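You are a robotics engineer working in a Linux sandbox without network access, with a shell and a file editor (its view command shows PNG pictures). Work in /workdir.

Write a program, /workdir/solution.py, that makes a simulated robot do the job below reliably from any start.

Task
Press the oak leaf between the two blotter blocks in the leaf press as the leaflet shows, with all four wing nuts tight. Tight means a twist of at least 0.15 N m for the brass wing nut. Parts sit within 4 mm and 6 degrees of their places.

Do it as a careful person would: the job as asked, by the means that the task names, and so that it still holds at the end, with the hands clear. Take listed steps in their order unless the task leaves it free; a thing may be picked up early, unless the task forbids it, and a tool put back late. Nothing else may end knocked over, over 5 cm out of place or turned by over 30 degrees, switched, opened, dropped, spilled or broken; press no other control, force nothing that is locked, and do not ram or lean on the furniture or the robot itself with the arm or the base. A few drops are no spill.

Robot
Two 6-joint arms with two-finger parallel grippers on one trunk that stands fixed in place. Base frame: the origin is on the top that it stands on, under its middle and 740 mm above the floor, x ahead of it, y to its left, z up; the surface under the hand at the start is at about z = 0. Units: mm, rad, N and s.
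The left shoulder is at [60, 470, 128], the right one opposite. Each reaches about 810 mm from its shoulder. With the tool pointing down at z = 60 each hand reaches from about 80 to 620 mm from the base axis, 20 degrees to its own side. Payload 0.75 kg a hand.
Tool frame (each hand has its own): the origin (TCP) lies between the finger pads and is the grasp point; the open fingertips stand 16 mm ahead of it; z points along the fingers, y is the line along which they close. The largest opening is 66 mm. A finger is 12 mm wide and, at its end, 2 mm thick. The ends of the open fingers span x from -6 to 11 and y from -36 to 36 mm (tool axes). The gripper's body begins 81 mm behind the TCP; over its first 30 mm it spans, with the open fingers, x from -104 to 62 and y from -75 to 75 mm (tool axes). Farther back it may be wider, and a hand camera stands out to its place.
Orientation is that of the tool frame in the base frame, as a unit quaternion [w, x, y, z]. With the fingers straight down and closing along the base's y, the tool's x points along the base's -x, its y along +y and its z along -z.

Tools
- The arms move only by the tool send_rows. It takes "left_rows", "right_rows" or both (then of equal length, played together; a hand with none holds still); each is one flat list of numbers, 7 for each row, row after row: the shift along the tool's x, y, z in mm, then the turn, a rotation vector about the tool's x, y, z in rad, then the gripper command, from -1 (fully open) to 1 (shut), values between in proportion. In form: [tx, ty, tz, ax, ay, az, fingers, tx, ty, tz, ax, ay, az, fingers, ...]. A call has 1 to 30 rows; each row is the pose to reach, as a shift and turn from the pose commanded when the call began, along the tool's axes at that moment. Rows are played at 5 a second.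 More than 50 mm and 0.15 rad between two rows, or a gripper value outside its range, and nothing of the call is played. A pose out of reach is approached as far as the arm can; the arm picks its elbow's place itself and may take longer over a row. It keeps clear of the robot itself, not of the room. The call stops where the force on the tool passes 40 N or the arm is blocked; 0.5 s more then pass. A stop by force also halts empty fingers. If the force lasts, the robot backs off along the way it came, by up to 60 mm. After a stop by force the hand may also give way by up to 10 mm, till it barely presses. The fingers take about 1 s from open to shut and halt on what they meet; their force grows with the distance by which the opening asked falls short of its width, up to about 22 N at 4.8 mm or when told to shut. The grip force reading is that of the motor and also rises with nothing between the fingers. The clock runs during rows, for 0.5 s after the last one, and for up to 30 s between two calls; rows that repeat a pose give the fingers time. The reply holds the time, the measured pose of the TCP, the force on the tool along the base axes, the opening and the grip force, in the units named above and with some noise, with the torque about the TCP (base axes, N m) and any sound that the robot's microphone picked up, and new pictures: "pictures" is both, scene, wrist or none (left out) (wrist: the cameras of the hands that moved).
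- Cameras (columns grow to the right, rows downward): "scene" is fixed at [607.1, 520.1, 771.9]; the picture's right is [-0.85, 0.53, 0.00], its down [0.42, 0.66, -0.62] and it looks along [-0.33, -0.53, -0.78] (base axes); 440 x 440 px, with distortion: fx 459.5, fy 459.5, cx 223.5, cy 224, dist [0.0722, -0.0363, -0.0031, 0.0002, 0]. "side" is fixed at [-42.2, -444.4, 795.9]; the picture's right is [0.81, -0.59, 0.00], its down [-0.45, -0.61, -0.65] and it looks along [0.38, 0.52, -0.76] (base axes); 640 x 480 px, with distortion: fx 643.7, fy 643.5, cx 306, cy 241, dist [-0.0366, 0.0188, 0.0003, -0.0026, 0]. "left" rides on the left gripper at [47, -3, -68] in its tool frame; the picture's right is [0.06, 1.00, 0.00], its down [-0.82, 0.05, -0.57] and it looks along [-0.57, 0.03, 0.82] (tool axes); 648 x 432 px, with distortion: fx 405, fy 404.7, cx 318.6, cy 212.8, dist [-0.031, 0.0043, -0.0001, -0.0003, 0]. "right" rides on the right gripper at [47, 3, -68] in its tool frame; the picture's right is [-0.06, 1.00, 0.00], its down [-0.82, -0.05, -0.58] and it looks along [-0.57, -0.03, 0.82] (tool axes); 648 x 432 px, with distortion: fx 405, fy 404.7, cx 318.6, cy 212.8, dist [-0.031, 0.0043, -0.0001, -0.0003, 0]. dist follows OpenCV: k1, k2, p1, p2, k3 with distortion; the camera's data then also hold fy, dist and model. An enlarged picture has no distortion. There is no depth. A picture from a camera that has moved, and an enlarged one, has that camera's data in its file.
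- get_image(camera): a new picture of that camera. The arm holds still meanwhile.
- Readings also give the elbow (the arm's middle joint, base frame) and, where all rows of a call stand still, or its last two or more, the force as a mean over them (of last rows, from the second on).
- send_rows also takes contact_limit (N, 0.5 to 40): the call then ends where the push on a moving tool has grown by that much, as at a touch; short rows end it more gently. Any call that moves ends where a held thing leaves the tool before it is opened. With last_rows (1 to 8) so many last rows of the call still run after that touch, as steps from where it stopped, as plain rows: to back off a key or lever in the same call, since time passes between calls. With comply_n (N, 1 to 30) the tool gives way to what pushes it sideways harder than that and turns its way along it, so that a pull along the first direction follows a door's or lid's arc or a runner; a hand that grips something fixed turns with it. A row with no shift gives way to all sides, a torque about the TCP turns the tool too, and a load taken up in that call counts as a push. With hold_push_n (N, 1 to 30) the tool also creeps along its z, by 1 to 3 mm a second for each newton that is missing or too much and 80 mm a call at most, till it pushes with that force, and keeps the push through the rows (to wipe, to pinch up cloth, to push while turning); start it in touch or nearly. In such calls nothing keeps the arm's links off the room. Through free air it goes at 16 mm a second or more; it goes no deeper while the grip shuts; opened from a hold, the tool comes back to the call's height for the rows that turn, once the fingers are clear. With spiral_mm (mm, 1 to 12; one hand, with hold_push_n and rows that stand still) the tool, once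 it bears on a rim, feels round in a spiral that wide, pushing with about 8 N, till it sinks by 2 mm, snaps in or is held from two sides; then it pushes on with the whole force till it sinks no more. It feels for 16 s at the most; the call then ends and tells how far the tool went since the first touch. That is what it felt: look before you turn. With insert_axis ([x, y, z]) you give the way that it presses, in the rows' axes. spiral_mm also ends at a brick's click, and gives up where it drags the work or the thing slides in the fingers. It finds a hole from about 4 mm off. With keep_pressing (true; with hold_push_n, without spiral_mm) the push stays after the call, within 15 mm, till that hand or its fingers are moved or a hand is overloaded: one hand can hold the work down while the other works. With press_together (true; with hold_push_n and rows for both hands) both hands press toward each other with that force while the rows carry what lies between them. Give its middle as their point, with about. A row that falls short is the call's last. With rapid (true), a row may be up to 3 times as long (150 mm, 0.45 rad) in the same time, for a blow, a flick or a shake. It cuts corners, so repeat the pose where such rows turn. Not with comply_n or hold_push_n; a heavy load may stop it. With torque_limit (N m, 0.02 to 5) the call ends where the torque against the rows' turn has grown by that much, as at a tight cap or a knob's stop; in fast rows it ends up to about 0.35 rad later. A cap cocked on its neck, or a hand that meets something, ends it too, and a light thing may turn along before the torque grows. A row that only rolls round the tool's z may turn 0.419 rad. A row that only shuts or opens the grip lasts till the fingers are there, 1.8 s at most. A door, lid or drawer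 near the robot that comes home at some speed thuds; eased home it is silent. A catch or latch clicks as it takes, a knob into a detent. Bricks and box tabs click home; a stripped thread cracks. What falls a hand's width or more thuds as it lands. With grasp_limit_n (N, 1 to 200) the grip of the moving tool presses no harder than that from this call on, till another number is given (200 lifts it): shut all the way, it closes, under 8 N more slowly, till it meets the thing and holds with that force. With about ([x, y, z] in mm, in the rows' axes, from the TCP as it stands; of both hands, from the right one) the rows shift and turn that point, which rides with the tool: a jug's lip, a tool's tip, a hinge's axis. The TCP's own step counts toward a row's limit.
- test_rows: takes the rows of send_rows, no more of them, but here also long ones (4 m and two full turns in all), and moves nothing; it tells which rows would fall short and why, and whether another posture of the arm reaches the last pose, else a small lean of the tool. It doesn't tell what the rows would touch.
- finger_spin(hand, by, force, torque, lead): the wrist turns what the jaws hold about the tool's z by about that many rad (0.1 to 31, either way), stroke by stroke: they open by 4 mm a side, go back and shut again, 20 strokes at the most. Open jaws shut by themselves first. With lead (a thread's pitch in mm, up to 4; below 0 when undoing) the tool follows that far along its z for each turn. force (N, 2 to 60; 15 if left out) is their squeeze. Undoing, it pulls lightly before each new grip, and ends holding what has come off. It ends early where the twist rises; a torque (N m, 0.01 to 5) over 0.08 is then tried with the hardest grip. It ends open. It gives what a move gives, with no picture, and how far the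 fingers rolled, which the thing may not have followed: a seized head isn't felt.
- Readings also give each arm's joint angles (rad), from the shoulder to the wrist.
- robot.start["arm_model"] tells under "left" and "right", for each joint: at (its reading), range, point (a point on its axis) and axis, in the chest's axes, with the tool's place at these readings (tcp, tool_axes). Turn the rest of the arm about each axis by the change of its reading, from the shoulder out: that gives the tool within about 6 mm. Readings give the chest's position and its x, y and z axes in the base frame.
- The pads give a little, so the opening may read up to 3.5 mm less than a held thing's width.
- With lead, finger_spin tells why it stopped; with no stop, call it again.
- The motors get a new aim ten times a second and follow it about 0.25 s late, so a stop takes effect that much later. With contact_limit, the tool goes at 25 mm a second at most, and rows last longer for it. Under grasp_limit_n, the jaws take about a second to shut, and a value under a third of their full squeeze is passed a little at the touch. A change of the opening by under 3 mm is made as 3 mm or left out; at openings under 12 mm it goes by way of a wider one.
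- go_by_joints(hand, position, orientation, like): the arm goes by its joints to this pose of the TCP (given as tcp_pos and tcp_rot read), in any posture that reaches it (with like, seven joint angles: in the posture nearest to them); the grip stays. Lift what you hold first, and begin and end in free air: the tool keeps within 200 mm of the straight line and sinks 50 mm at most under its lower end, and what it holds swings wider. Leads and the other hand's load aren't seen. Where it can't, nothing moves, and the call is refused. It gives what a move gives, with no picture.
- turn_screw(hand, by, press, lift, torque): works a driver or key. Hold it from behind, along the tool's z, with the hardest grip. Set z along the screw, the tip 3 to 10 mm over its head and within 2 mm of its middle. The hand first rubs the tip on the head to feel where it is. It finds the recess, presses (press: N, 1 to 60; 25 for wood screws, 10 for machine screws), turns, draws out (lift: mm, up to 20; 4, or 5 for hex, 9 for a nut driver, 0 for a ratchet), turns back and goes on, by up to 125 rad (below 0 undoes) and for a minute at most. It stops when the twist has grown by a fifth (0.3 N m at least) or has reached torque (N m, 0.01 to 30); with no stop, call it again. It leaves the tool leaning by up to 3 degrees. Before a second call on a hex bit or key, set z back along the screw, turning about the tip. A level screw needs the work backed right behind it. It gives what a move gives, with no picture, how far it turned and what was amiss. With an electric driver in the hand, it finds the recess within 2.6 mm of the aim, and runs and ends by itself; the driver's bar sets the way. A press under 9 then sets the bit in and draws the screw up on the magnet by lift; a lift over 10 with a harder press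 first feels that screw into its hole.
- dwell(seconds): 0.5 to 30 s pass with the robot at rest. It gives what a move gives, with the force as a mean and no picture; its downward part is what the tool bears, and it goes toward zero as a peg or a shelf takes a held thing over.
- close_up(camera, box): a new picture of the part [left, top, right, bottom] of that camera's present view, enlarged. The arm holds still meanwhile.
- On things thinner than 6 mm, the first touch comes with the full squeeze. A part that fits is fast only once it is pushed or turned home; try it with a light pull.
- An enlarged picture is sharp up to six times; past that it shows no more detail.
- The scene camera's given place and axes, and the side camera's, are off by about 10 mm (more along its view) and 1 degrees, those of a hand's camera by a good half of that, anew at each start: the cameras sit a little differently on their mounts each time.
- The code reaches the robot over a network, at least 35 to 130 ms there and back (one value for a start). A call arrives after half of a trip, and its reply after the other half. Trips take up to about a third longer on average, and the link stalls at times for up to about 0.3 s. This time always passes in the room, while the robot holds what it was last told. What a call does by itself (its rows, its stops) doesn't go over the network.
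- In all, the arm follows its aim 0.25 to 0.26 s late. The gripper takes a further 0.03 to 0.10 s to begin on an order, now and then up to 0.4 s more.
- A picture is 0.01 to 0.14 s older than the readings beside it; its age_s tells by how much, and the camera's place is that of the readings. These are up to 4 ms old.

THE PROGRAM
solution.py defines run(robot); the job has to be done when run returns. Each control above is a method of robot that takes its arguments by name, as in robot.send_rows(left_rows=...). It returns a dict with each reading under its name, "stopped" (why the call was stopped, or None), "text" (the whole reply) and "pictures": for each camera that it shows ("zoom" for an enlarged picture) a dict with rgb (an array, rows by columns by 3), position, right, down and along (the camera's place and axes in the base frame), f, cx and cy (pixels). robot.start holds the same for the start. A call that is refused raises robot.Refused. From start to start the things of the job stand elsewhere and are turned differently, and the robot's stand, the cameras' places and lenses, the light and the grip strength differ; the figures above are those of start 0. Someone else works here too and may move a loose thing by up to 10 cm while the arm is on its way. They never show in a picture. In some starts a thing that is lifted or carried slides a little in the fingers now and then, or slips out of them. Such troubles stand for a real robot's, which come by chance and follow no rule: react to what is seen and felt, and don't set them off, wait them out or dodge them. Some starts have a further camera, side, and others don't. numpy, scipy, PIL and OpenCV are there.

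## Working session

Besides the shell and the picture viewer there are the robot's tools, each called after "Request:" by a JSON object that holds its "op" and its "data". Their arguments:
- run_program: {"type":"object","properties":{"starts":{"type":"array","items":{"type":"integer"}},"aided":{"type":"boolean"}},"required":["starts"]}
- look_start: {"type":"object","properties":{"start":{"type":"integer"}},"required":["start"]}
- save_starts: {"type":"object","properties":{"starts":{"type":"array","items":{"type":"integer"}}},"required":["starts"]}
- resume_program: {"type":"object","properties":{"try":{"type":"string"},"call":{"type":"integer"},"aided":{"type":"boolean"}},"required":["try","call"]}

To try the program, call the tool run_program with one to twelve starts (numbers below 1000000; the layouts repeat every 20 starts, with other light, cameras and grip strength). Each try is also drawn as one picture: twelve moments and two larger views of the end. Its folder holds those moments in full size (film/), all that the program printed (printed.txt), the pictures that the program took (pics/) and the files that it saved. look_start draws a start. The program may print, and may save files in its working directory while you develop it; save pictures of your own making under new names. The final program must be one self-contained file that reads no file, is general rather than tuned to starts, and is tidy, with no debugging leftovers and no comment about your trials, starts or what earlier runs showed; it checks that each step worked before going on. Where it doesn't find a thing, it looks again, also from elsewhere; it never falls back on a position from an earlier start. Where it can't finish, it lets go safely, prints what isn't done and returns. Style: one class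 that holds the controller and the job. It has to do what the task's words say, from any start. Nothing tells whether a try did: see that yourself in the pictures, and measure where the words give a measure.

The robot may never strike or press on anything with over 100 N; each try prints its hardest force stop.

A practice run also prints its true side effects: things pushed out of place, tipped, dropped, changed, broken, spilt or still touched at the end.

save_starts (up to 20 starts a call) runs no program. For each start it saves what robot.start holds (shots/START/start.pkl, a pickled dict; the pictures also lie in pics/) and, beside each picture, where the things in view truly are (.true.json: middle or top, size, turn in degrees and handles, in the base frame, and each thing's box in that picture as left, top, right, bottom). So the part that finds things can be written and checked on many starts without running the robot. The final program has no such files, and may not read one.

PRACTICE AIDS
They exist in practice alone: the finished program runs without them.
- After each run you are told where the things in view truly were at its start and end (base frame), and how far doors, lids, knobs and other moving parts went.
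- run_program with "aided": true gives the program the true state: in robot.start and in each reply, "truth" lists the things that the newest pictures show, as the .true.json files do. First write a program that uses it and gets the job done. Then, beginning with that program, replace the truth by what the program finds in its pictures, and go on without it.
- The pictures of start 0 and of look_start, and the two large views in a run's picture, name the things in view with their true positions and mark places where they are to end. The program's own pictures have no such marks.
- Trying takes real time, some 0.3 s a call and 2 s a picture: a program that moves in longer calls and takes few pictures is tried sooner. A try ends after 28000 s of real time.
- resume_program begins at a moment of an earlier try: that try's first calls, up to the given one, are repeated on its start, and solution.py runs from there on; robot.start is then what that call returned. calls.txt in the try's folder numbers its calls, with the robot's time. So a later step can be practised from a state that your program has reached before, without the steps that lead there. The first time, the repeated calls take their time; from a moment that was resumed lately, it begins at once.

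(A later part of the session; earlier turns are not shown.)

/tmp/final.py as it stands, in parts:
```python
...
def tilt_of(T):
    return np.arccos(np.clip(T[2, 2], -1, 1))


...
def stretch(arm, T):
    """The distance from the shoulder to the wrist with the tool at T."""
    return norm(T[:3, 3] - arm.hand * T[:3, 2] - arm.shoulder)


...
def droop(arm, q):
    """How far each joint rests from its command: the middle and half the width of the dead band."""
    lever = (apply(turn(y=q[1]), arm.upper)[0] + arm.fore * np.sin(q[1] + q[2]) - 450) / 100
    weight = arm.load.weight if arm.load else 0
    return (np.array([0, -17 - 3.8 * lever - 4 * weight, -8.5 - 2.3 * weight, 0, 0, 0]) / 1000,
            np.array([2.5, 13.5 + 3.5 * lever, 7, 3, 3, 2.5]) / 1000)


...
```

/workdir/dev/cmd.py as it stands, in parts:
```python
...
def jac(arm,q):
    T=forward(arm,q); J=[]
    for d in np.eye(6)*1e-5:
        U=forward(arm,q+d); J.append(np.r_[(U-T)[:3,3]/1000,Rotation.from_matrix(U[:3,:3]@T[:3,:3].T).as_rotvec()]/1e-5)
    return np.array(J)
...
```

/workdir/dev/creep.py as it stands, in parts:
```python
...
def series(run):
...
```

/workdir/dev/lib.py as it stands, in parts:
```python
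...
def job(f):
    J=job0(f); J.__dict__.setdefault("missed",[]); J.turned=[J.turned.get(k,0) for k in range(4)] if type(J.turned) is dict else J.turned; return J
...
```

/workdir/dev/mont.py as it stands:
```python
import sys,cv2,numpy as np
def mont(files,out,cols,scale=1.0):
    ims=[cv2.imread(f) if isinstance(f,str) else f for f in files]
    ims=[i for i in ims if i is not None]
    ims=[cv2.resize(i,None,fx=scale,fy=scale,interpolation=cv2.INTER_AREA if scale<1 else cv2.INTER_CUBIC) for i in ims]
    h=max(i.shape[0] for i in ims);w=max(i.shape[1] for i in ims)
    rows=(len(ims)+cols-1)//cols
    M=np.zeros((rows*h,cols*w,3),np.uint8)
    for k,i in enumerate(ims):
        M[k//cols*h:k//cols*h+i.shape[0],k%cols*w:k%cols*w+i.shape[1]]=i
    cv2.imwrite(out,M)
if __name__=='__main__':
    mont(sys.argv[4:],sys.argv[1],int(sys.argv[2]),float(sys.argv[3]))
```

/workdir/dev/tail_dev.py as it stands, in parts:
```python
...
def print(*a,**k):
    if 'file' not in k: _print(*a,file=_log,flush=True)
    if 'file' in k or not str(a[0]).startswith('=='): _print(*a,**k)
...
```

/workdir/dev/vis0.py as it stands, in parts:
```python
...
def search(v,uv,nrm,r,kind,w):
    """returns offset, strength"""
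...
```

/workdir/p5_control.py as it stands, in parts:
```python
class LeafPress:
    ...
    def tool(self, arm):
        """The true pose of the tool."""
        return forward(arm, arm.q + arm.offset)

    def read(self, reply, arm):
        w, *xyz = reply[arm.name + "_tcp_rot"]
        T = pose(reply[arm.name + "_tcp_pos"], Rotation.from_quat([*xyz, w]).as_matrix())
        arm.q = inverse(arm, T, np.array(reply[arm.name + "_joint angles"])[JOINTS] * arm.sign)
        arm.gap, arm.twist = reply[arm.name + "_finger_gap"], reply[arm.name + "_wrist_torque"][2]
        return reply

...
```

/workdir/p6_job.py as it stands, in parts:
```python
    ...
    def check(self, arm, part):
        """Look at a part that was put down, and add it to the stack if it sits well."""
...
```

Request:
{"op": "run_program", "data": {"starts": [160,180,144,164,154,174,157,177,148,155,156,152], "aided": true}}

```text
start 160: the program ran to its end; ended at 1958 s after 1526 calls; force stops 0; side effects: none; picture: runs/072_start160/film.png
truly, at the start (base frame, mm): leaf press base middle [333.0, 8.0, 40.0], turned 13.0 degrees; blotter block middle [268.0, 281.0, 26.0], turned -91.0 degrees; blotter block middle [448.0, 279.0, 26.0], turned -91.0 degrees; orange oak leaf middle [358.0, 285.0, 22.0], turned -91.0 degrees; press top plate middle [282.0, -194.0, 43.0], turned -91.0 degrees; brass wing nut middle [388.0, -155.0, 20.0], turned -91.0 degrees; brass wing nut middle [458.0, -156.0, 20.0], turned -91.0 degrees; brass wing nut middle [387.0, -235.0, 20.0], turned -91.0 degrees; brass wing nut middle [457.0, -236.0, 20.0], turned -91.0 degrees; press parts board middle [360.0, 45.0, 11.0], turned -91.0 degrees; leaf press leaflet middle [618.0, 46.0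, 133.0], turned -90.0 degrees
truly, at the end (base frame, mm): leaf press base middle [306.0, -14.0, 40.0], turned 2.0 degrees; press top plate middle [305.0, -15.0, 72.0], turned -178.0 degrees; brass wing nut middle [218.0, -56.0, 73.0], turned 80.0 degrees; brass wing nut middle [215.0, 22.0, 73.0], turned 105.0 degrees; brass wing nut middle [393.0, 28.0, 73.0], turned 137.0 degrees; brass wing nut middle [396.0, -50.0, 73.0], turned 44.0 degrees; striped runner middle [391.0, 529.0, 15.0], its own corners [[391.0, 505.0, 1.0], [244.0, 578.0, 25.0], [261.0, 447.0, 1.0], [548.0, 497.0, 1.0]], 25% lying open; press parts board middle [360.0, 45.0, 11.0], turned -91.0 degrees
Trying again: the fingers slipped off a wing nut
Trying again: the fingers slipped off a wing nut
Trying again: the fingers slipped off a wing nut
Trying again: the fingers slipped off a wing nut
The leaf is pressed.

start 180: the program ran to its end; ended at 1618 s after 1320 calls; force stops 0; side effects: none; picture: runs/072_start180/film.png
truly, at the start (base frame, mm): leaf press base middle [333.0, 8.0, 40.0], turned 13.0 degrees; blotter block middle [268.0, 281.0, 26.0], turned -91.0 degrees; blotter block middle [448.0, 279.0, 26.0], turned -91.0 degrees; orange oak leaf middle [358.0, 285.0, 22.0], turned -91.0 degrees; press top plate middle [282.0, -194.0, 43.0], turned -91.0 degrees; brass wing nut middle [388.0, -155.0, 20.0], turned -91.0 degrees; brass wing nut middle [458.0, -156.0, 20.0], turned -91.0 degrees; brass wing nut middle [387.0, -235.0, 20.0], turned -91.0 degrees; brass wing nut middle [457.0, -236.0, 20.0], turned -91.0 degrees; press parts board middle [360.0, 45.0, 11.0], turned -91.0 degrees; leaf press leaflet middle [618.0, 46.0, 133.0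], turned -90.0 degrees
truly, at the end (base frame, mm): leaf press base middle [302.0, -15.0, 40.0], turned 5.0 degrees; press top plate middle [302.0, -16.0, 72.0], turned -174.0 degrees; brass wing nut middle [217.0, -62.0, 73.0], turned 88.0 degrees; brass wing nut middle [394.0, -46.0, 73.0], turned 65.0 degrees; brass wing nut middle [387.0, 32.0, 73.0], turned 160.0 degrees; brass wing nut middle [210.0, 15.0, 73.0], turned 108.0 degrees; striped runner middle [391.0, 529.0, 15.0], its own corners [[391.0, 505.0, 1.0], [244.0, 578.0, 25.0], [261.0, 447.0, 1.0], [548.0, 497.0, 1.0]], 25% lying open; press parts board middle [360.0, 45.0, 11.0], turned -91.0 degrees
The leaf is pressed.

start 144: the program ran to its end; ended at 1683 s after 1279 calls; force stops 0; side effects: none; picture: runs/072_start144/film.png
truly, at the start (base frame, mm): leaf press base middle [297.0, 29.0, 40.0], turned 25.0 degrees; blotter block middle [210.0, 220.0, 26.0], turned -90.0 degrees; blotter block middle [390.0, 220.0, 26.0], turned -90.0 degrees; orange oak leaf middle [300.0, 225.0, 22.0], turned -90.0 degrees; press top plate middle [230.0, -255.0, 43.0], turned -90.0 degrees; brass wing nut middle [335.0, -215.0, 20.0], turned -90.0 degrees; brass wing nut middle [405.0, -215.0, 20.0], turned -90.0 degrees; brass wing nut middle [335.0, -295.0, 20.0], turned -90.0 degrees; brass wing nut middle [405.0, -295.0, 20.0], turned -90.0 degrees; press parts board middle [305.0, -15.0, 11.0], turned -90.0 degrees; leaf press leaflet middle [561.0, 4.0, 133.0], turned -89.0 degrees
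truly, at the end (base frame, mm): leaf press base middle [295.0, 32.0, 40.0], turned 24.0 degrees; press top plate middle [295.0, 33.0, 72.0], turned -156.0 degrees; brass wing nut middle [198.0, 31.0, 73.0], turned 98.0 degrees; brass wing nut middle [392.0, 32.0, 73.0], turned 163.0 degrees; brass wing nut middle [360.0, 103.0, 73.0], turned 151.0 degrees; brass wing nut middle [229.0, -40.0, 73.0], turned 104.0 degrees; striped runner middle [341.0, 479.0, 15.0], its own corners [[341.0, 455.0, 1.0], [194.0, 528.0, 25.0], [211.0, 397.0, 1.0], [498.0, 447.0, 1.0]], 25% lying open; press parts board middle [305.0, -15.0, 11.0], turned -90.0 degrees
The leaf is pressed.

start 164: the program ran to its end; ended at 1671 s after 1223 calls; force stops 0; side effects: none; picture: runs/072_start164/film.png
truly, at the start (base frame, mm): leaf press base middle [297.0, 29.0, 40.0], turned 25.0 degrees; blotter block middle [210.0, 220.0, 26.0], turned -90.0 degrees; blotter block middle [390.0, 220.0, 26.0], turned -90.0 degrees; orange oak leaf middle [300.0, 225.0, 22.0], turned -90.0 degrees; press top plate middle [230.0, -255.0, 43.0], turned -90.0 degrees; brass wing nut middle [335.0, -215.0, 20.0], turned -90.0 degrees; brass wing nut middle [405.0, -215.0, 20.0], turned -90.0 degrees; brass wing nut middle [335.0, -295.0, 20.0], turned -90.0 degrees; brass wing nut middle [405.0, -295.0, 20.0], turned -90.0 degrees; press parts board middle [305.0, -15.0, 11.0], turned -90.0 degrees; leaf press leaflet middle [561.0, 5.0, 133.0], turned -89.0 degrees
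truly, at the end (base frame, mm): leaf press base middle [296.0, 30.0, 40.0], turned 24.0 degrees; press top plate middle [296.0, 31.0, 72.0], turned -156.0 degrees; brass wing nut middle [231.0, -42.0, 73.0], turned 104.0 degrees; brass wing nut middle [394.0, 31.0, 73.0], turned 159.0 degrees; brass wing nut middle [362.0, 102.0, 73.0], turned 149.0 degrees; brass wing nut middle [199.0, 30.0, 73.0], turned 101.0 degrees; striped runner middle [341.0, 480.0, 15.0], its own corners [[341.0, 455.0, 1.0], [194.0, 528.0, 25.0], [211.0, 397.0, 1.0], [498.0, 448.0, 1.0]], 25% lying open; press parts board middle [305.0, -15.0, 11.0], turned -90.0 degrees
The leaf is pressed.

start 154: the program ran to its end; ended at 1953 s after 1386 calls; force stops 0; side effects: none; picture: runs/072_start154/film.png
truly, at the start (base frame, mm): leaf press base middle [295.0, 74.0, 40.0], turned 14.0 degrees; blotter block middle [263.0, 282.0, 26.0], turned -90.0 degrees; blotter block middle [443.0, 282.0, 26.0], turned -90.0 degrees; orange oak leaf middle [353.0, 287.0, 22.0], turned -90.0 degrees; press top plate middle [284.0, -193.0, 43.0], turned -90.0 degrees; brass wing nut middle [388.0, -153.0, 20.0], turned -90.0 degrees; brass wing nut middle [458.0, -153.0, 20.0], turned -90.0 degrees; brass wing nut middle [381.0, -222.0, 16.0], turned -79.0 degrees; brass wing nut middle [444.0, -220.0, 16.0], turned -172.0 degrees; press parts board middle [358.0, 47.0, 11.0], turned -90.0 degrees; leaf press leaflet middle [623.0, 29.0, 133.0], turned -91.0 degrees
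truly, at the end (base frame, mm): leaf press base middle [297.0, 77.0, 40.0], turned 14.0 degrees; blotter block middle [296.0, 77.0, 33.0], turned 13.0 degrees; blotter block middle [298.0, 79.0, 44.0], turned 13.0 degrees; press top plate middle [297.0, 78.0, 72.0], turned -167.0 degrees; brass wing nut middle [201.0, 94.0, 73.0], turned 136.0 degrees; brass wing nut middle [219.0, 18.0, 73.0], turned -69.0 degrees; brass wing nut middle [392.0, 60.0, 73.0], turned -18.0 degrees; brass wing nut middle [374.0, 136.0, 73.0], turned -30.0 degrees; striped runner middle [391.0, 529.0, 15.0], its own corners [[391.0, 505.0, 1.0], [244.0, 578.0, 25.0], [261.0, 447.0, 1.0], [548.0, 497.0, 1.0]], 25% lying open; press parts board middle [358.0, 47.0, 11.0], turned -90.0 degrees
The leaf is pressed.

start 174: the program ran to its end; ended at 2430 s after 1917 calls; force stops 0; side effects: none; picture: runs/072_start174/film.png
truly, at the start (base frame, mm): leaf press base middle [295.0, 74.0, 40.0], turned 14.0 degrees; blotter block middle [263.0, 282.0, 26.0], turned -90.0 degrees; blotter block middle [443.0, 282.0, 26.0], turned -90.0 degrees; orange oak leaf middle [353.0, 287.0, 22.0], turned -90.0 degrees; press top plate middle [284.0, -193.0, 43.0], turned -90.0 degrees; brass wing nut middle [389.0, -153.0, 20.0], turned -90.0 degrees; brass wing nut middle [459.0, -153.0, 20.0], turned -90.0 degrees; brass wing nut middle [381.0, -222.0, 16.0], turned -79.0 degrees; brass wing nut middle [444.0, -219.0, 16.0], turned -172.0 degrees; press parts board middle [358.0, 47.0, 11.0], turned -90.0 degrees; leaf press leaflet middle [623.0, 29.0, 133.0], turned -91.0 degrees
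truly, at the end (base frame, mm): leaf press base middle [295.0, 78.0, 40.0], turned 12.0 degrees; press top plate middle [295.0, 79.0, 72.0], turned -168.0 degrees; brass wing nut middle [217.0, 20.0, 73.0], turned 104.0 degrees; brass wing nut middle [200.0, 97.0, 73.0], turned 64.0 degrees; brass wing nut middle [391.0, 59.0, 73.0], turned 16.0 degrees; brass wing nut middle [374.0, 135.0, 73.0], turned 116.0 degrees; striped runner middle [391.0, 530.0, 15.0], its own corners [[391.0, 505.0, 1.0], [244.0, 578.0, 25.0], [261.0, 447.0, 1.0], [548.0, 498.0, 1.0]], 25% lying open; press parts board middle [358.0, 47.0, 11.0], turned -90.0 degrees
Trying again: the left arm was stopped: stopped in row 1 (left hand): the held thing left the tool; the commanded pose is now the measured one
Trying again: a wing nut has slipped
Trying again: the fingers slipped off a wing nut
Trying again: the fingers slipped off a wing nut
Trying again: the fingers slipped off a wing nut
The leaf is pressed.

start 157: the program ran to its end; ended at 1922 s after 1493 calls; force stops 0; side effects: none; picture: runs/072_start157/film.png
truly, at the start (base frame, mm): leaf press base middle [320.0, 14.0, 40.0], turned -176.0 degrees; blotter block middle [257.0, 270.0, 26.0], turned -90.0 degrees; blotter block middle [437.0, 270.0, 26.0], turned -90.0 degrees; orange oak leaf middle [347.0, 275.0, 22.0], turned -90.0 degrees; press top plate middle [279.0, -205.0, 43.0], turned -90.0 degrees; brass wing nut middle [384.0, -165.0, 20.0], turned -90.0 degrees; brass wing nut middle [454.0, -165.0, 20.0], turned -90.0 degrees; brass wing nut middle [385.0, -245.0, 20.0], turned -90.0 degrees; brass wing nut middle [455.0, -245.0, 20.0], turned -90.0 degrees; press parts board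 middle [353.0, 35.0, 11.0], turned -90.0 degrees; leaf press leaflet middle [612.0, 10.0, 133.0], turned -89.0 degrees
truly, at the end (base frame, mm): leaf press base middle [312.0, 5.0, 40.0], turned -177.0 degrees; press top plate middle [312.0, 7.0, 72.0], turned -177.0 degrees; brass wing nut middle [399.0, 49.0, 73.0], turned -49.0 degrees; brass wing nut middle [225.0, -38.0, 73.0], turned 120.0 degrees; brass wing nut middle [221.0, 40.0, 73.0], turned 71.0 degrees; brass wing nut middle [403.0, -29.0, 73.0], turned 99.0 degrees; striped runner middle [391.0, 529.0, 15.0], its own corners [[391.0, 505.0, 1.0], [244.0, 578.0, 25.0], [261.0, 447.0, 1.0], [548.0, 497.0, 1.0]], 25% lying open; press parts board middle [353.0, 35.0, 11.0], turned -90.0 degrees
Trying again: the left arm was stopped: stopped in row 18 (left hand): the held thing left the tool; the commanded pose is now the measured one
Trying again: the left arm was stopped: stopped in row 10 (left hand): the held thing left the tool; the commanded pose is now the measured one
The leaf is pressed.

start 177: the program ran to its end; ended at 1722 s after 1335 calls; force stops 0; side effects: none; picture: runs/072_start177/film.png
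truly, at the start (base frame, mm): leaf press base middle [320.0, 14.0, 40.0], turned -176.0 degrees; blotter block middle [257.0, 270.0, 26.0], turned -90.0 degrees; blotter block middle [437.0, 270.0, 26.0], turned -90.0 degrees; orange oak leaf middle [347.0, 275.0, 22.0], turned -90.0 degrees; press top plate middle [279.0, -205.0, 43.0], turned -90.0 degrees; brass wing nut middle [384.0, -165.0, 20.0], turned -90.0 degrees; brass wing nut middle [454.0, -165.0, 20.0], turned -90.0 degrees; brass wing nut middle [385.0, -245.0, 20.0], turned -90.0 degrees; brass wing nut middle [455.0, -245.0, 20.0], turned -90.0 degrees; press parts board middle [353.0, 35.0, 11.0], turned -90.0 degrees; leaf press leaflet middle [612.0, 10.0, 133.0], turned -89.0 degrees
truly, at the end (base frame, mm): leaf press base middle [309.0, 3.0, 40.0], turned -175.0 degrees; press top plate middle [309.0, 4.0, 72.0], turned -175.0 degrees; brass wing nut middle [217.0, 34.0, 73.0], turned 58.0 degrees; brass wing nut middle [224.0, -43.0, 73.0], turned 99.0 degrees; brass wing nut middle [395.0, 49.0, 73.0], turned 81.0 degrees; brass wing nut middle [401.0, -29.0, 73.0], turned 98.0 degrees; striped runner middle [391.0, 529.0, 15.0], its own corners [[391.0, 505.0, 1.0], [244.0, 578.0, 25.0], [261.0, 447.0, 1.0], [548.0, 497.0, 1.0]], 25% lying open; press parts board middle [353.0, 35.0, 11.0], turned -90.0 degrees
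The leaf is pressed.

start 148: the program ran to its end; ended at 1678 s after 1306 calls; force stops 0; side effects: none; picture: runs/072_start148/film.png
truly, at the start (base frame, mm): leaf press base middle [291.0, 26.0, 40.0], turned 1.0 degrees; blotter block middle [217.0, 320.0, 26.0], turned -92.0 degrees; blotter block middle [397.0, 313.0, 26.0], turned -92.0 degrees; orange oak leaf middle [307.0, 322.0, 22.0], turned -92.0 degrees; press top plate middle [218.0, -155.0, 43.0], turned -92.0 degrees; brass wing nut middle [325.0, -120.0, 20.0], turned -92.0 degrees; brass wing nut middle [394.0, -122.0, 20.0], turned -92.0 degrees; brass wing nut middle [321.0, -199.0, 20.0], turned -92.0 degrees; brass wing nut middle [400.0, -204.0, 16.0], turned -92.0 degrees; press parts board middle [302.0, 82.0, 11.0], turned -92.0 degrees; leaf press leaflet middle [575.0, 85.0, 133.0], turned -90.0 degrees
truly, at the end (base frame, mm): leaf press base middle [290.0, 24.0, 40.0], turned 1.0 degrees; press top plate middle [289.0, 26.0, 72.0], turned -180.0 degrees; brass wing nut middle [200.0, 63.0, 73.0], turned 91.0 degrees; brass wing nut middle [201.0, -15.0, 73.0], turned 108.0 degrees; brass wing nut middle [379.0, -14.0, 73.0], turned 89.0 degrees; brass wing nut middle [378.0, 64.0, 73.0], turned 140.0 degrees; striped runner middle [341.0, 579.0, 15.0], its own corners [[341.0, 555.0, 1.0], [194.0, 628.0, 25.0], [211.0, 497.0, 1.0], [498.0, 547.0, 1.0]], 25% lying open; press parts board middle [302.0, 82.0, 11.0], turned -92.0 degrees; leaf press leaflet middle [575.0, 85.0, 133.0], turned -90.0 degrees
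The leaf is pressed.

start 155: the program ran to its end; ended at 2764 s after 1823 calls; force stops 0; side effects: none; picture: runs/072_start155/film.png
truly, at the start (base frame, mm): leaf press base middle [347.0, 24.0, 40.0], turned -11.0 degrees; blotter block middle [261.0, 298.0, 26.0], turned -90.0 degrees; blotter block middle [441.0, 296.0, 26.0], turned -90.0 degrees; orange oak leaf middle [352.0, 302.0, 22.0], turned -90.0 degrees; press top plate middle [278.0, -177.0, 43.0], turned -90.0 degrees; brass wing nut middle [366.0, -133.0, 16.0], turned -11.0 degrees; brass wing nut middle [454.0, -139.0, 20.0], turned -90.0 degrees; brass wing nut middle [383.0, -218.0, 20.0], turned -90.0 degrees; brass wing nut middle [453.0, -219.0, 20.0], turned -90.0 degrees; press parts board middle [355.0, 62.0, 11.0], turned -90.0 degrees; leaf press leaflet middle [620.0, 100.0, 133.0], turned -89.0 degrees
truly, at the end (base frame, mm): leaf press base middle [321.0, 26.0, 40.0], turned -11.0 degrees; press top plate middle [321.0, 27.0, 72.0], turned -11.0 degrees; brass wing nut middle [416.0, 47.0, 73.0], turned 160.0 degrees; brass wing nut middle [401.0, -30.0, 73.0], turned 78.0 degrees; brass wing nut middle [241.0, 81.0, 73.0], turned -34.0 degrees; brass wing nut middle [226.0, 5.0, 73.0], turned 92.0 degrees; striped runner middle [391.0, 529.0, 15.0], its own corners [[391.0, 505.0, 1.0], [244.0, 578.0, 25.0], [261.0, 447.0, 1.0], [548.0, 497.0, 1.0]], 25% lying open; press parts board middle [355.0, 62.0, 11.0], turned -90.0 degrees; leaf press leaflet middle [620.0, 100.0, 133.0], turned -89.0 degrees
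Trying again: the top plate has moved
Trying again: the top plate has moved
Trying again: the top plate has moved
Trying again: the top plate has moved
Trying again: the top plate has moved
Trying again: the top plate has moved
Trying again: the top plate has moved
Trying again: the top plate has moved
Trying again: the top plate has moved
Trying again: the top plate has moved
Trying again: the top plate has moved
The leaf is pressed.

start 156: the program ran to its end; ended at 2329 s after 1660 calls; force stops 0; side effects: none; picture: runs/072_start156/film.png
truly, at the start (base frame, mm): leaf press base middle [335.0, 11.0, 40.0], turned -9.0 degrees; blotter block middle [257.0, 278.0, 26.0], turned -89.0 degrees; blotter block middle [437.0, 280.0, 26.0], turned -89.0 degrees; orange oak leaf middle [347.0, 284.0, 22.0], turned -89.0 degrees; press top plate middle [284.0, -197.0, 43.0], turned -89.0 degrees; brass wing nut middle [388.0, -156.0, 20.0], turned -89.0 degrees; brass wing nut middle [458.0, -155.0, 20.0], turned -89.0 degrees; brass wing nut middle [367.0, -221.0, 16.0], turned 36.0 degrees; brass wing nut middle [459.0, -235.0, 20.0], turned -89.0 degrees; press parts board middle [356.0, 44.0, 11.0], turned -89.0 degrees; leaf press leaflet middle [625.0, 35.0, 133.0], turned -90.0 degrees
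truly, at the end (base frame, mm): leaf press base middle [328.0, 20.0, 40.0], turned -12.0 degrees; press top plate middle [329.0, 21.0, 72.0], turned -12.0 degrees; brass wing nut middle [407.0, -37.0, 73.0], turned 68.0 degrees; brass wing nut middle [233.0, 0.0, 73.0], turned 99.0 degrees; brass wing nut middle [423.0, 39.0, 73.0], turned 155.0 degrees; brass wing nut middle [249.0, 76.0, 73.0], turned -31.0 degrees; striped runner middle [391.0, 530.0, 15.0], its own corners [[391.0, 505.0, 1.0], [244.0, 578.0, 25.0], [261.0, 447.0, 1.0], [548.0, 498.0, 1.0]], 25% lying open; press parts board middle [356.0, 44.0, 11.0], turned -89.0 degrees
Trying again: the right arm was stopped: stopped in row 12 (right hand): the held thing left the tool; the commanded pose is now the measured one
Trying again: the upper blotter does not sit in its place
Trying again: the leaf does not sit in its place
Trying again: the right arm was stopped: stopped in row 12 (right hand): the held thing left the tool; the commanded pose is now the measured one
Trying again: the right arm was stopped: stopped in row 5 (right hand): the held thing left the tool; the commanded pose is now the measured one
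The leaf is pressed.

start 152: the program ran to its end; ended at 1757 s after 1348 calls; force stops 0; side effects: none; picture: runs/072_start152/film.png
truly, at the start (base frame, mm): leaf press base middle [323.0, -81.0, 40.0], turned 179.0 degrees; blotter block middle [259.0, 176.0, 26.0], turned -90.0 degrees; blotter block middle [439.0, 177.0, 26.0], turned -90.0 degrees; orange oak leaf middle [349.0, 181.0, 22.0], turned -90.0 degrees; press top plate middle [283.0, -299.0, 43.0], turned -90.0 degrees; brass wing nut middle [388.0, -258.0, 20.0], turned -90.0 degrees; brass wing nut middle [458.0, -258.0, 20.0], turned -90.0 degrees; brass wing nut middle [374.0, -317.0, 16.0], turned -37.0 degrees; brass wing nut middle [459.0, -338.0, 20.0], turned -90.0 degrees; press parts board middle [356.0, -59.0, 11.0], turned -90.0 degrees; leaf press leaflet middle [619.0, -39.0, 133.0], turned -92.0 degrees; striped runner middle [391.0, 430.0, 15.0], its own corners [[391.0, 405.0, 1.0], [244.0, 478.0, 25.0], [261.0, 347.0, 1.0], [548.0, 398.0, 1.0]], 25% lying open
truly, at the end (base frame, mm): leaf press base middle [322.0, -82.0, 40.0], turned 176.0 degrees; blotter block middle [321.0, -81.0, 44.0], turned -4.0 degrees; press top plate middle [322.0, -83.0, 72.0], turned 175.0 degrees; brass wing nut middle [408.0, -128.0, 73.0], turned 58.0 degrees; brass wing nut middle [230.0, -115.0, 73.0], turned 74.0 degrees; brass wing nut middle [413.0, -50.0, 73.0], turned 85.0 degrees; brass wing nut middle [236.0, -37.0, 73.0], turned 97.0 degrees; striped runner middle [391.0, 430.0, 15.0], its own corners [[391.0, 405.0, 1.0], [244.0, 478.0, 25.0], [261.0, 347.0, 1.0], [548.0, 398.0, 1.0]], 25% lying open; press parts board middle [356.0, -58.0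, 11.0], turned -90.0 degrees
The leaf is pressed.
```

```bash
cd /workdir; cat > dev/creep2.py <<'E'
from creep import *
import warnings; warnings.simplefilter('ignore')
for run in sys.argv[1:]:
    S=series(run); L=open('/workdir/runs/%s/log.txt'%run).read()
    steps=[(a,int(c)) for a,b,c in re.findall(r'== (\w+) (\[.*?\]) call (\d+)',L)]
    c0=[c for a,c in steps if a=='find_nuts'][0]; c1=[c for a,c in steps if a=='tighten'][0]; c2=S[-1,0]
    cp=[c for a,c in steps if a=='add_part'][-1]
    edges=[cp-3,cp+8,c0+3,(c0+c1)/2,c1+3,(c1+c2)/2,c2+1]; out=''
    for a,b in zip(edges,edges[1:]):
        m=(S[:,0]>a)&(S[:,0]<=b); v=np.nanmean(S[m,5:11],0)
        out+=' |'+' '.join('   .    ' if np.isnan(v[i]) else '%4.1f,%4.1f'%tuple(v[i:i+2]) for i in (2,4))
    print(run[-3:],out)
E
cd dev && python3 creep2.py $(ls ../runs | grep ^072); grep -B12 -A3 "plate has moved" ../runs/072_start155/log.txt | sed -n 1,50p | cut -c1-150
```

```text
144  | 0.6,-0.1 -0.9, 0.4 | 0.8, 0.1 -0.7, 0.8 |   .      0.3, 0.8 |   .      0.0, 0.0 |   .        .     |   .        .    
148  | 1.1, 0.1 -1.0, 0.0 | 1.1, 0.1 -1.0, 0.4 |   .     -1.0, 1.0 |   .        .     |   .        .     |   .        .    
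152  |-0.1, 0.2  1.0, 0.0 |-0.1, 0.2  1.0, 0.0 |   .      0.2,-0.2 |   .     -0.6, 0.7 |   .     -0.9, 1.0 |   .     -0.3, 1.0
154  | 1.7,-1.2  0.0, 0.0 | 1.7,-1.1  0.1, 0.5 |   .      1.1, 1.6 |   .      1.5, 1.6 |   .      1.6, 1.5 |   .      2.1, 1.2
155  | 1.2,-0.8 -0.2, 1.0 | 1.0, 0.1 -0.3, 1.8 |   .     -0.6, 2.9 |   .        .     |   .        .     |   .        .    
156  | 0.8, 1.2  0.0, 0.0 | 0.8, 1.2 -0.1, 0.5 |   .     -0.2, 1.0 |   .        .     |   .        .     |   .        .    
157  |-0.9, 0.5 -2.0, 0.2 |-0.9, 0.8 -2.0, 0.5 |   .     -3.0, 0.2 |   .     -3.0,-0.4 |   .        .     |   .        .    
160  |-0.0, 0.6 -1.0, 0.1 |-0.0, 0.6 -0.6, 0.0 |   .     -0.8, 0.6 |   .     -1.0, 0.0 |   .        .     |   .        .    
164  |-0.3, 0.3 -0.9, 0.4 | 0.0, 0.2 -0.9, 0.4 |   .     -0.7, 0.0 |   .        .     |   .        .     |   .        .    
174  |-0.2,-0.7 -0.2,-1.0 | 0.1,-0.5  0.2,-0.7 |   .      1.0,-0.2 |   .        .     |   .        .     |   .        .    
177  | 0.0,-0.3 -1.1,-0.9 | 0.0,-0.3 -1.1,-0.5 |   .     -1.0, 0.2 |   .     -1.4, 0.2 |   .        .     |   .        .    
180  |-1.1,-0.4 -1.7, 2.2 |-1.1,-0.4 -1.4, 2.2 |   .     -0.8, 1.8 |   .     -0.9, 1.2 |   .        .     |   .        .    
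 aside 0.95 10 [-0.2  -0.21 -0.28]
 held upper blotter 0.98 [-0.17 -0.02 -0.01 -0.01 -0.06 -0.01] 55.4
 press 0.91 72 [ 0.69  0.53  0.17 -0.09]
 put [ 0.15 -0.15 -1.48 -0.23 -0.38  0.02]
 press 0.96 124 [-0.69 -0.65  0.14  0.09]
 check 1.0 [ 0.73 -0.25  0.63  0.03]
== add_part ['top plate'] call 149 t 278 real 389 cpu 52
 find press 0.96 155 [319.3   25.12  29.87 169.5    0.  ]
  level ['0.94 196 0.022']
top plate [ 277.82 -175.47   34.17   89.77    0.  ]
 press 0.99 108 [ 0.14  1.07 -1.28 -0.14]
 refit 0.56 71 [ 0.06  1.35 -0.65 -0.49  0.14 -0.24]
Trying again: the top plate has moved
 find press 0.97 200 [319.66  25.13  29.09 169.4    0.  ]
== add_part ['top plate'] call 167 t 314 real 427 cpu 56
  slanted ['0.89 378']
top plate [ 277.82 -175.73   33.35   89.74    0.  ]
 find press 0.95 153 [319.71  24.89  30.21 169.49   0.  ]
 press 0.95 153 [ 0.08 -0.08 -0.05  0.02]
 check 1.0 [ 0.7  -0.37 -0.96 -0.02]
== add_part ['top plate'] call 176 t 345 real 471 cpu 73
 find press 0.96 156 [319.48  25.21  30.13 169.5    0.  ]
  level ['0.92 187 0.024']
top plate [ 277.69 -175.41   34.21   89.76    0.  ]
 press 0.99 109 [ 0.34  1.15 -1.5  -0.22]
 refit 0.59 76 [ 0.07  1.14 -0.82 -0.49  0.14 -0.24]
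Trying again: the top plate has moved
 find press 0.98 200 [319.34  25.21  29.3  169.41   0.  ]
== add_part ['top plate'] call 193 t 374 real 497 cpu 76
  slanted ['0.89 379']
--
== add_part ['top plate'] call 218 t 420 real 549 cpu 91
  slanted ['0.92 460']
top plate [ 278.11 -172.48   34.69   89.62    0.  ]
 find press 0.97 229 [319.04  25.08  29.21 169.53   0.  ]
 press 0.97 229 [ 0.04 -0.03  0.   -0.01]
 check 1.0 [ 0.32 -0.55 -0.53  0.01]
== add_part ['top plate'] call 227 t 449 real 583 cpu 106
 find press 0.97 230 [318.96  24.88  29.41 169.53   0.  ]
  level ['0.95 233 0.016']
top plate [ 277.94 -172.95   34.06   89.61    0.  ]
 press 0.99 108 [-0.26  0.66 -0.71 -0.2 ]
 refit 0.58 75 [ 0.35  1.26 -0.46 -0.48  0.2  -0.33]
Trying again: the top plate has moved
 find press 0.99 201 [319.24  25.37  29.25 169.39   0.  ]
== add_part ['top plate'] call 244 t 478 real 607 cpu 109
  slanted ['0.92 394']
top plate [ 278.13 -173.13   33.67   89.56    0.  ]
 find press 0.97 156 [319.57  25.14  30.07 169.48   0.  ]
 press 0.94 153 [-0.19  0.11  0.01  0.  ]
```

```bash
cd /workdir && python3 - <<'E'
import glob,re,collections
D=collections.defaultdict(list)
for f in sorted(glob.glob('runs/0[5-7]*/log.txt')):
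    for l in open(f).read().split('== ')[1:]:
        m=re.search(r"add_part \['(.*?)'\]",l); r=re.search(r' refit ([\d.]+) (\d+) \[(.*?)\]',l)
        if m and r: D[m[1].split()[-1]].append((float(r[1]),int(r[2]),max(abs(float(x)) for x in r[3].split()[:2]),f[5:-8].replace('_start','_'),'has moved' in l))
for k,v in D.items():
    v.sort(); print(k,len(v),[x[:4] for x in v if x[0]<.68])
E
```

```text
blotter 160 []
leaf 89 [(0.64, 69, 1.31, '066_112'), (0.66, 74, 1.48, '066_112')]
plate 169 [(0.55, 70, 1.51, '072_155'), (0.56, 71, 1.35, '072_155'), (0.58, 74, 1.25, '072_155'), (0.58, 75, 1.15, '072_155'), (0.58, 75, 1.26, '072_155'), (0.58, 75, 1.28, '072_155'), (0.58, 75, 1.61, '072_155'), (0.58, 75, 1.82, '072_155'), (0.59, 75, 1.12, '072_155'), (0.59, 75, 1.45, '072_155'), (0.59, 76, 1.14, '072_155'), (0.6, 77, 1.58, '072_155'), (0.64, 91, 2.4, '064_111'), (0.66, 84, 1.33, '066_115')]
```

```bash
cd /workdir && cat > dev/bias.py <<'E'
exec(open('/workdir/dev/lib.py').read())
import re,collections
D=collections.defaultdict(list)
for run in sys.argv[1:]:
    L=open('runs/%s/log.txt'%run).read().split('== ')[1:]
    for l,nx in zip(L,L[1:]):
        m=re.search(r"add_part \['(.*?)'\]",l)
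        if not m or ' put ' not in l or 'Trying' in l or ' check ' not in l: continue
        J=job('%s/c%s'%(run,re.search(r'call (\d+)',nx)[1])); part=J.stack[-1]
        vec=lambda p:np.array([float(x) for x in re.findall(p+r'.*?\[(.*?)\]',l)[-1].split()])
        put,chk,prs=vec(' put'),vec(' check'),vec(' press')
        s=np.sign(part.grip.T[0,0]); sb=np.sign(part.place[0,0])   # tool x in the part's frame
        lean=np.degrees(np.pi-tilt_of(part.grip.T))*np.sign(part.grip.T[0,2]*s)
        w=(J.base@part.place)[:2,:2]
        D[part.name].append([*put[:2]*s*[1,-1],*chk[:2]*s*[1,-1],*prs[:2]*sb*s*[1,-1],lean,*(w@chk[:2])])
for k,v in D.items():
    v=np.array(v); print(k,len(v),'put, check, press (tool x,y), lean, check(world)\n',v.mean(0),'\n',v.std(0))
    for lo,hi in((-40,-15),(-15,-5),(-5,5),(5,40)):
        m=(v[:,6]>lo)&(v[:,6]<=hi)
        if m.any(): print('  ',lo,hi,m.sum(),v[m].mean(0))
E
python3 dev/bias.py $(ls runs | grep -E "^0(57|63|64|65|66|72)")
```

```text
lower blotter 56 put, check, press (tool x,y), lean, check(world)
 [-0.04  0.11  0.08  0.09 -0.2   0.03  1.18 -0.22  0.05] 
 [0.29 0.29 0.56 0.32 0.47 0.26 7.21 0.5  0.36]
   -15 -5 1 [ -0.09   0.65   0.09   0.3   -0.38   0.23 -10.    -0.06   0.31]
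   -5 5 53 [-0.04  0.1   0.1   0.09 -0.22  0.03  0.   -0.22  0.04]
   5 40 2 [-0.07  0.04 -0.38 -0.13  0.45  0.01 38.   -0.37  0.13]
leaf 56 put, check, press (tool x,y), lean, check(world)
 [ 0.06  0.01 -0.21  0.07 -0.17  0.02  0.86  0.03 -0.05] 
 [0.34 0.36 0.52 0.4  0.35 0.26 5.18 0.51 0.46]
   -5 5 54 [ 0.05 -0.   -0.24  0.07 -0.16  0.02  0.    0.01 -0.04]
   5 40 2 [ 0.4   0.31  0.6   0.34 -0.55  0.04 24.    0.58 -0.36]
upper blotter 57 put, check, press (tool x,y), lean, check(world)
 [-0.01  0.12  0.31  0.15 -0.24  0.07  0.49 -0.33  0.14] 
 [0.31 0.41 0.55 0.42 0.45 0.24 5.18 0.51 0.45]
   -15 -5 1 [ -0.06   0.13   0.79  -0.15  -0.45   0.29 -10.    -0.8   -0.07]
   -5 5 55 [-0.02  0.12  0.3   0.16 -0.24  0.06  0.   -0.33  0.15]
   5 40 1 [ 0.63 -0.3   0.51 -0.14  0.09  0.15 38.    0.51  0.13]
```

```bash
cd /workdir && for r in $(ls runs | grep -E "^072"); do echo $r $(grep -E "^ (in|seat|plate|felt) " runs/$r/log.txt | tail -3 | tr -s ' '); done | cut -c1-220
```

```text
072_start144 in [-0.02 -1.51 8.22 -1.04 0.72 0.16] seat [-0.08 0.27 1.05 -0.17 0.29 -0.16] plate 0.73 [ 1. 0.72 2.38 0.69 -0.07 -0.28]
072_start148 in [ 0.69 -0.67 12.96 -0.48 -0.21 -0.03] seat [-1.13 -0.3 1.26 -0.21 0.13 0.01] plate 0.73 [-0.24 0.41 2.03 -0.87 -0.09 -0.11]
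072_start152 in [-0.03 0.22 12.32 -0.78 0.68 0.13] seat [ 0.2 -0.24 1.9 -0.23 -0.01 -0.04] plate 0.76 [ 1.11 -0.47 1.34 0.48 -0.17 0.13]
072_start154 seat [ 1.12 2.03 22.82 -0.16 -0.3 -0.1 ] felt [0.16 1.67 0.81 0.06 0.92 0.09] plate 0.71 [ 1. 2.05 1.83 -0.32 0.54 0.11]
072_start155 seat [-1.2 -0.65 20.65 0.13 0.19 0.07] felt [-1.42 -1.8 -0.16 -1.31 0.43 0.2 ] plate 0.72 [-1.16 -2.34 1.14 -0. -0.3 0.36]
072_start156 in [-0.56 0.76 13.59 0.92 -0.34 0.03] seat [-0.83 0.57 2.08 0.12 -0.03 0.14] plate 0.73 [-1.4 -1.14 1.71 0.1 -0.88 -0.1 ]
072_start157 in [-1.12 -1.84 2.93 -3. 1.56 0.19] seat [ 1.01 0.44 0.31 -0.54 0.32 0.36] plate 0.79 [ 1.66 1.26 1.82 -1.07 0.24 -0.19]
072_start160 in [-0.67 -1.21 12.46 -1.17 0.35 0.15] seat [-0.85 0.31 1.23 -0.03 0.19 -0.06] plate 0.73 [ 0.85 0.7 1.88 -0.1 -0.37 -0.38]
072_start164 in [-1.07 -0.65 10.38 -1.04 1.06 -0.07] seat [-0.54 0.79 0.94 -0.05 0.25 -0.01] plate 0.7 [ 0.62 1.06 1.76 0.39 -0.18 0.12]
072_start174 seat [-0.89 3.53 23.48 0.89 0.56 0.62] felt [ 0.25 -0.87 -0.05 0.72 0.24 0.47] plate 0.77 [ 1.39 -0.48 1.8 0.64 0.09 -0.11]
072_start177 in [-0.47 -0.46 11.61 -0.98 0.69 -0.22] seat [-0.95 -0.22 0.91 -0.22 0.41 0.14] plate 0.74 [ 1.3 0.44 1.95 -0.48 0.13 -0.22]
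072_start180 in [-1.3 -0.94 9.13 -1.59 0.79 -0.03] seat [-0.77 0.76 1.23 -0.25 0.15 0.1 ] plate 0.74 [ 0.48 0.67 1.6 -0.79 -0.26 0.08]
```

```bash
cd /workdir && for r in 157 154 155 174; do grep -B4 -E "^ in " runs/072_start$r/log.txt | tail -5 | tr -s ' ' | tr '\n' ' '; echo; done; python3 dev/dz.py $(ls runs | grep ^072); grep -h "excess" runs/072*/log.txt | awk '{printf $2">"$4" "}'; grep -h "slipped " runs/072*/log.txt | grep -v Trying | cut -c1-230
```

```text
 gap 31.2 31  held top plate 0.79 [ 1.25 -0.03 -0.98 0.24 -0.16 0.25] 31.2  hover [ -2.81 0.92 -11.45 0.17 0.08 -0.08]  sunk [ 3.42 -0.1 18.36 2.92 1.56 -0.7 ]  in [-1.12 -1.84 2.93 -3. 1.56 0.19] 
 gap 31.1 31  held top plate 0.84 [ 0.22 -0.79 0.07 0.08 -0.56 0.1 ] 31.1  hover [-3.09 -0.18 -8.21 0.67 -0.44 0.02]  sunk [-2.48 0.83 -0.54 0.34 -0.1 -0.01]  in [ 1.12 2.03 22.82 -0.16 -0.3 -0.1 ] 
 gap 31.4 31  held top plate 0.73 [-0.15 -0.58 -0.57 -0.51 0.42 -0.17] 31.4  hover [-1.12 -0.44 -6.95 0.2 -0.33 -0.02]  sunk [-0.83 -0.87 1. 0.2 0.08 -0.1 ]  in [-1.2 -0.65 20.65 0.13 0.19 0.07] 
 gap 31.0 31  held top plate 0.79 [-0.5 0.22 -0.24 -0.04 -0.19 -0.1 ] 31.0  hover [-1.38 1.33 -4.88 -1.07 -0.23 0.37]  sunk [-2.31 2.58 -1.23 -1.17 -0.23 -0.23]  in [-0.89 3.53 23.48 0.89 0.56 0.62] 
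0 -9 -3 18 drift 2.2 max 3.2 stop 0.56 slip 0.00 unseen 0.00 centre 0.28 reach 556
0 -3 -2 18 drift 2.1 max 3.8 stop 0.78 slip 0.06 unseen 0.00 centre 0.11 reach 532
0 -2 -1 25 drift 2.5 max 5.6 stop 0.52 slip 0.08 unseen 0.00 centre 0.04 reach 536
0 -1 0 62 drift 2.4 max 4.3 stop 0.24 slip 0.05 unseen 0.00 centre 0.03 reach 535
0 0 1 39 drift 2.3 max 3.8 stop 0.10 slip 0.00 unseen 0.00 centre 0.03 reach 515
0 1 2 31 drift 2.6 max 3.8 stop 0.03 slip 0.03 unseen 0.00 centre 0.03 reach 511
0 2 3 8 drift 2.3 max 2.9 stop 0.00 slip 0.00 unseen 0.00 centre 0.00 reach 486
0 3 4 1 drift 3.4 max 3.4 stop 0.00 slip 0.00 unseen 0.00 centre 0.00 reach 569
0 4 9 1 drift 2.0 max 2.0 stop 0.00 slip 0.00 unseen 0.00 centre 0.00 reach 583
1 -9 -3 23 drift 2.3 max 3.5 stop 0.57 slip 0.00 unseen 0.00 centre 0.26 reach 563
1 -3 -2 14 drift 2.0 max 3.8 stop 0.86 slip 0.07 unseen 0.00 centre 0.07 reach 522
1 -2 -1 22 drift 2.1 max 3.6 stop 0.64 slip 0.05 unseen 0.00 centre 0.09 reach 532
1 -1 0 29 drift 2.3 max 5.6 stop 0.41 slip 0.10 unseen 0.00 centre 0.00 reach 537
1 0 1 55 drift 2.4 max 4.3 stop 0.09 slip 0.04 unseen 0.00 centre 0.04 reach 526
1 1 2 38 drift 2.6 max 4.0 stop 0.03 slip 0.00 unseen 0.00 centre 0.03 reach 515
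1 2 3 18 drift 2.5 max 3.8 stop 0.00 slip 0.00 unseen 0.00 centre 0.00 reach 500
1 3 4 4 drift 2.4 max 3.4 stop 0.00 slip 0.00 unseen 0.00 centre 0.00 reach 543
2.2>0.6 2.1>-1.9 2.4>-3.6 2.1>-1.6 2.8>1.3 4.8>0.4 2.7>-0.9 2.0>-0.1 2.7>-3.0 2.4>-0.2 2.3>-1.4 4.0>-3.8 6.4>-4.2 2.1>-1.7 3.9>-3.2 2.1>1.1 2.8>1.3 2.0>1.1 4.6>4.4 4.4>4.3 4.3>4.2 3.5>-2.3 2.3>1.2 2.2>0.5 2.6>0.9 1.9>1.5 2.5>-4.1 2.0>2.0 2.0>-0.6 2.3>0.8 1.9>1.2 3.1>1.7 2.6>2.5 2.5>1.9 1.9>1.8 2.5>-0.1 1.9>1.7 2.7>2.1 2.1>-2.7 2.2>-2.3 3.0>-1.8 2.9>1.1 3.9>-0.8 2.2>0.5 2.1>-0.6 1.9>0.4 2.6>-1.6 3.7>-0.6 5.8>-1.8 2.4>-1.5 3.1>2.3 2.3>-1.5 1.8>0.1 2.2>0.5 2.1>-1.1 5.3>-4.9 2.0>-8.8 5.9>-7.9 3.3>-7.1 3.7>-4.6 3.8>-5.0 3.9>-2.1 2.3>-2.1 2.3>-1.0 2.2>-1.5 3.5>-6.6 2.1>-6.9 3.2>-4.2 1.9>0.7 4.5>-1.9 5.3>-4.6 3.3>2.0 2.0>-1.8 2.0>-2.8 2.1>1.5 2.0>1.7 2.0>-2.4 2.8>0.0 2.4>-1.9 2.5>1.3 1.8>1.3 2.7>0.0 3.8>2.6 2.6>-0.3 2.2>2.0 2.0>-1.8 2.2>1.3 2.5>-0.1 2.2>0.6 2.5>-1.1 2.0>2.1 2.1>-1.0 5.5>2.9 2.9>-1.2 1.9>-0.9 2.7>2.1 2.1>-1.2 2.1>0.4 2.1>-0.1 1.8>-1.6 1.9>1.0 2.1>-4.9 2.3>-3.4 1.8>-2.2 2.2>1.5 2.2>2.2 2.2>-1.9 2.6>2.2 2.2>0.0 3.1>1.4 2.5>0.5 1.9>1.4 2.7>1.3 3.0>1.7 1.9>1.8 1.9>1.8 2.0>1.0 3.7>-0.1 1.8>1.8 1.8>-0.6   slipped None [0, -0.04, -0.03, -0.04, 0.03, 0.09, 0.06, 0.07, 0.02] 17.7
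  slipped None [0, 0.01, 0.05, 0.01, 0.02, 0.02, 0.19, 0.28, 0.0, 0.0] 20.5
  slipped None [0, 0.05, 0.02, 0.02, 0.06, 0.01, 0.33] 15.7
  slipped stopped in row 1 (left hand): the held thing left the tool; the commanded pose is now the measured one [0, 0.04, -0.02, 0.04, 0.0, 0.01, 0.25, 0.0] 20.3
  slipped stopped in row 1 (left hand): the held thing left the tool; the commanded pose is now the measured one [0.15, 0.13, 0.14, 0.14, 0.2, 0.2, 0.22, 0.15, 0.19, 0.24, 0.23, 0.05] 20.9
  slipped None [0, 0.04, 0.04, 0.06, 0.01, 0.0, 0.04, 0.03] 17.6
  slipped stopped in row 1 (left hand): the held thing left the tool; the commanded pose is now the measured one [0, 0.04, 0.02, 0.05, 0.03, 0.04, 0.15, 0.24, 0.28, 0.33, -0.01] 20.2
```

```bash
cd /workdir && grep -H "excess" runs/072*/log.txt | awk '$5<-3.3{print substr($1,15,3),$3,$5}' | tr '\n' '|'; echo; cat > dev/qs.py <<'E'
exec(open('/workdir/dev/cmd.py').read().split('if __name__')[0])
run,c,a,b=sys.argv[1],sys.argv[2],int(sys.argv[3]),int(sys.argv[4])
J=job(run+'/'+c); q0={}
for t in open('runs/%s/texts.txt'%run).read().split('## ')[1:]:
  n=int(t.split()[0])
  for name in sys.argv[5:]:
    arm=getattr(J,name)
    if a<=n<=b and name+'_tcp_pos' in t:
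        r={k:json.loads(v) for k,v in re.findall(r'^(%s_[\w ]+): ([-\[\d].*)$'%name,t,re.M)}
        J.read(r,arm); T=J.tool(arm); tau=jac(arm,arm.q)@np.r_[r[name+'_force'],r[name+'_wrist_torque']]
        if T[2,3]>150: continue
        if name not in q0: q0[name]=arm.q; print(arm.q,np.array(droop(arm,arm.q))[:,1:3].ravel()*1000)
        print(n,T[:3,3].round(1),((arm.q-q0[name])*1000).round(0)[[1,2,4]],tau[[1,2,4]].round(1),t.split('\n')[0][-5:],'%.0f'%stretch(arm,T),arm.gap)
E
for r in $(ls runs | grep ^072); do awk -v r=$r '/^==/{c=$(NF-6);n=$2} /excess/&&$4<-6{print r,n,c,$0}' runs/$r/log.txt; done
```

```text
144 2.4 -3.6|148 4.0 -3.8|148 6.4 -4.2|152 2.5 -4.1|157 5.3 -4.9|157 2.0 -8.8|157 5.9 -7.9|157 3.3 -7.1|157 3.7 -4.6|157 3.8 -5.0|157 3.5 -6.6|157 2.1 -6.9|157 3.2 -4.2|157 5.3 -4.6|174 2.1 -4.9|174 2.3 -3.4|
072_start157 run_down 320   excess 2.0 -> -8.8
072_start157 run_down 320   excess 5.9 -> -7.9
072_start157 run_down 320   excess 3.3 -> -7.1
072_start157 run_down 507   excess 3.5 -> -6.6
072_start157 run_down 507   excess 2.1 -> -6.9
```

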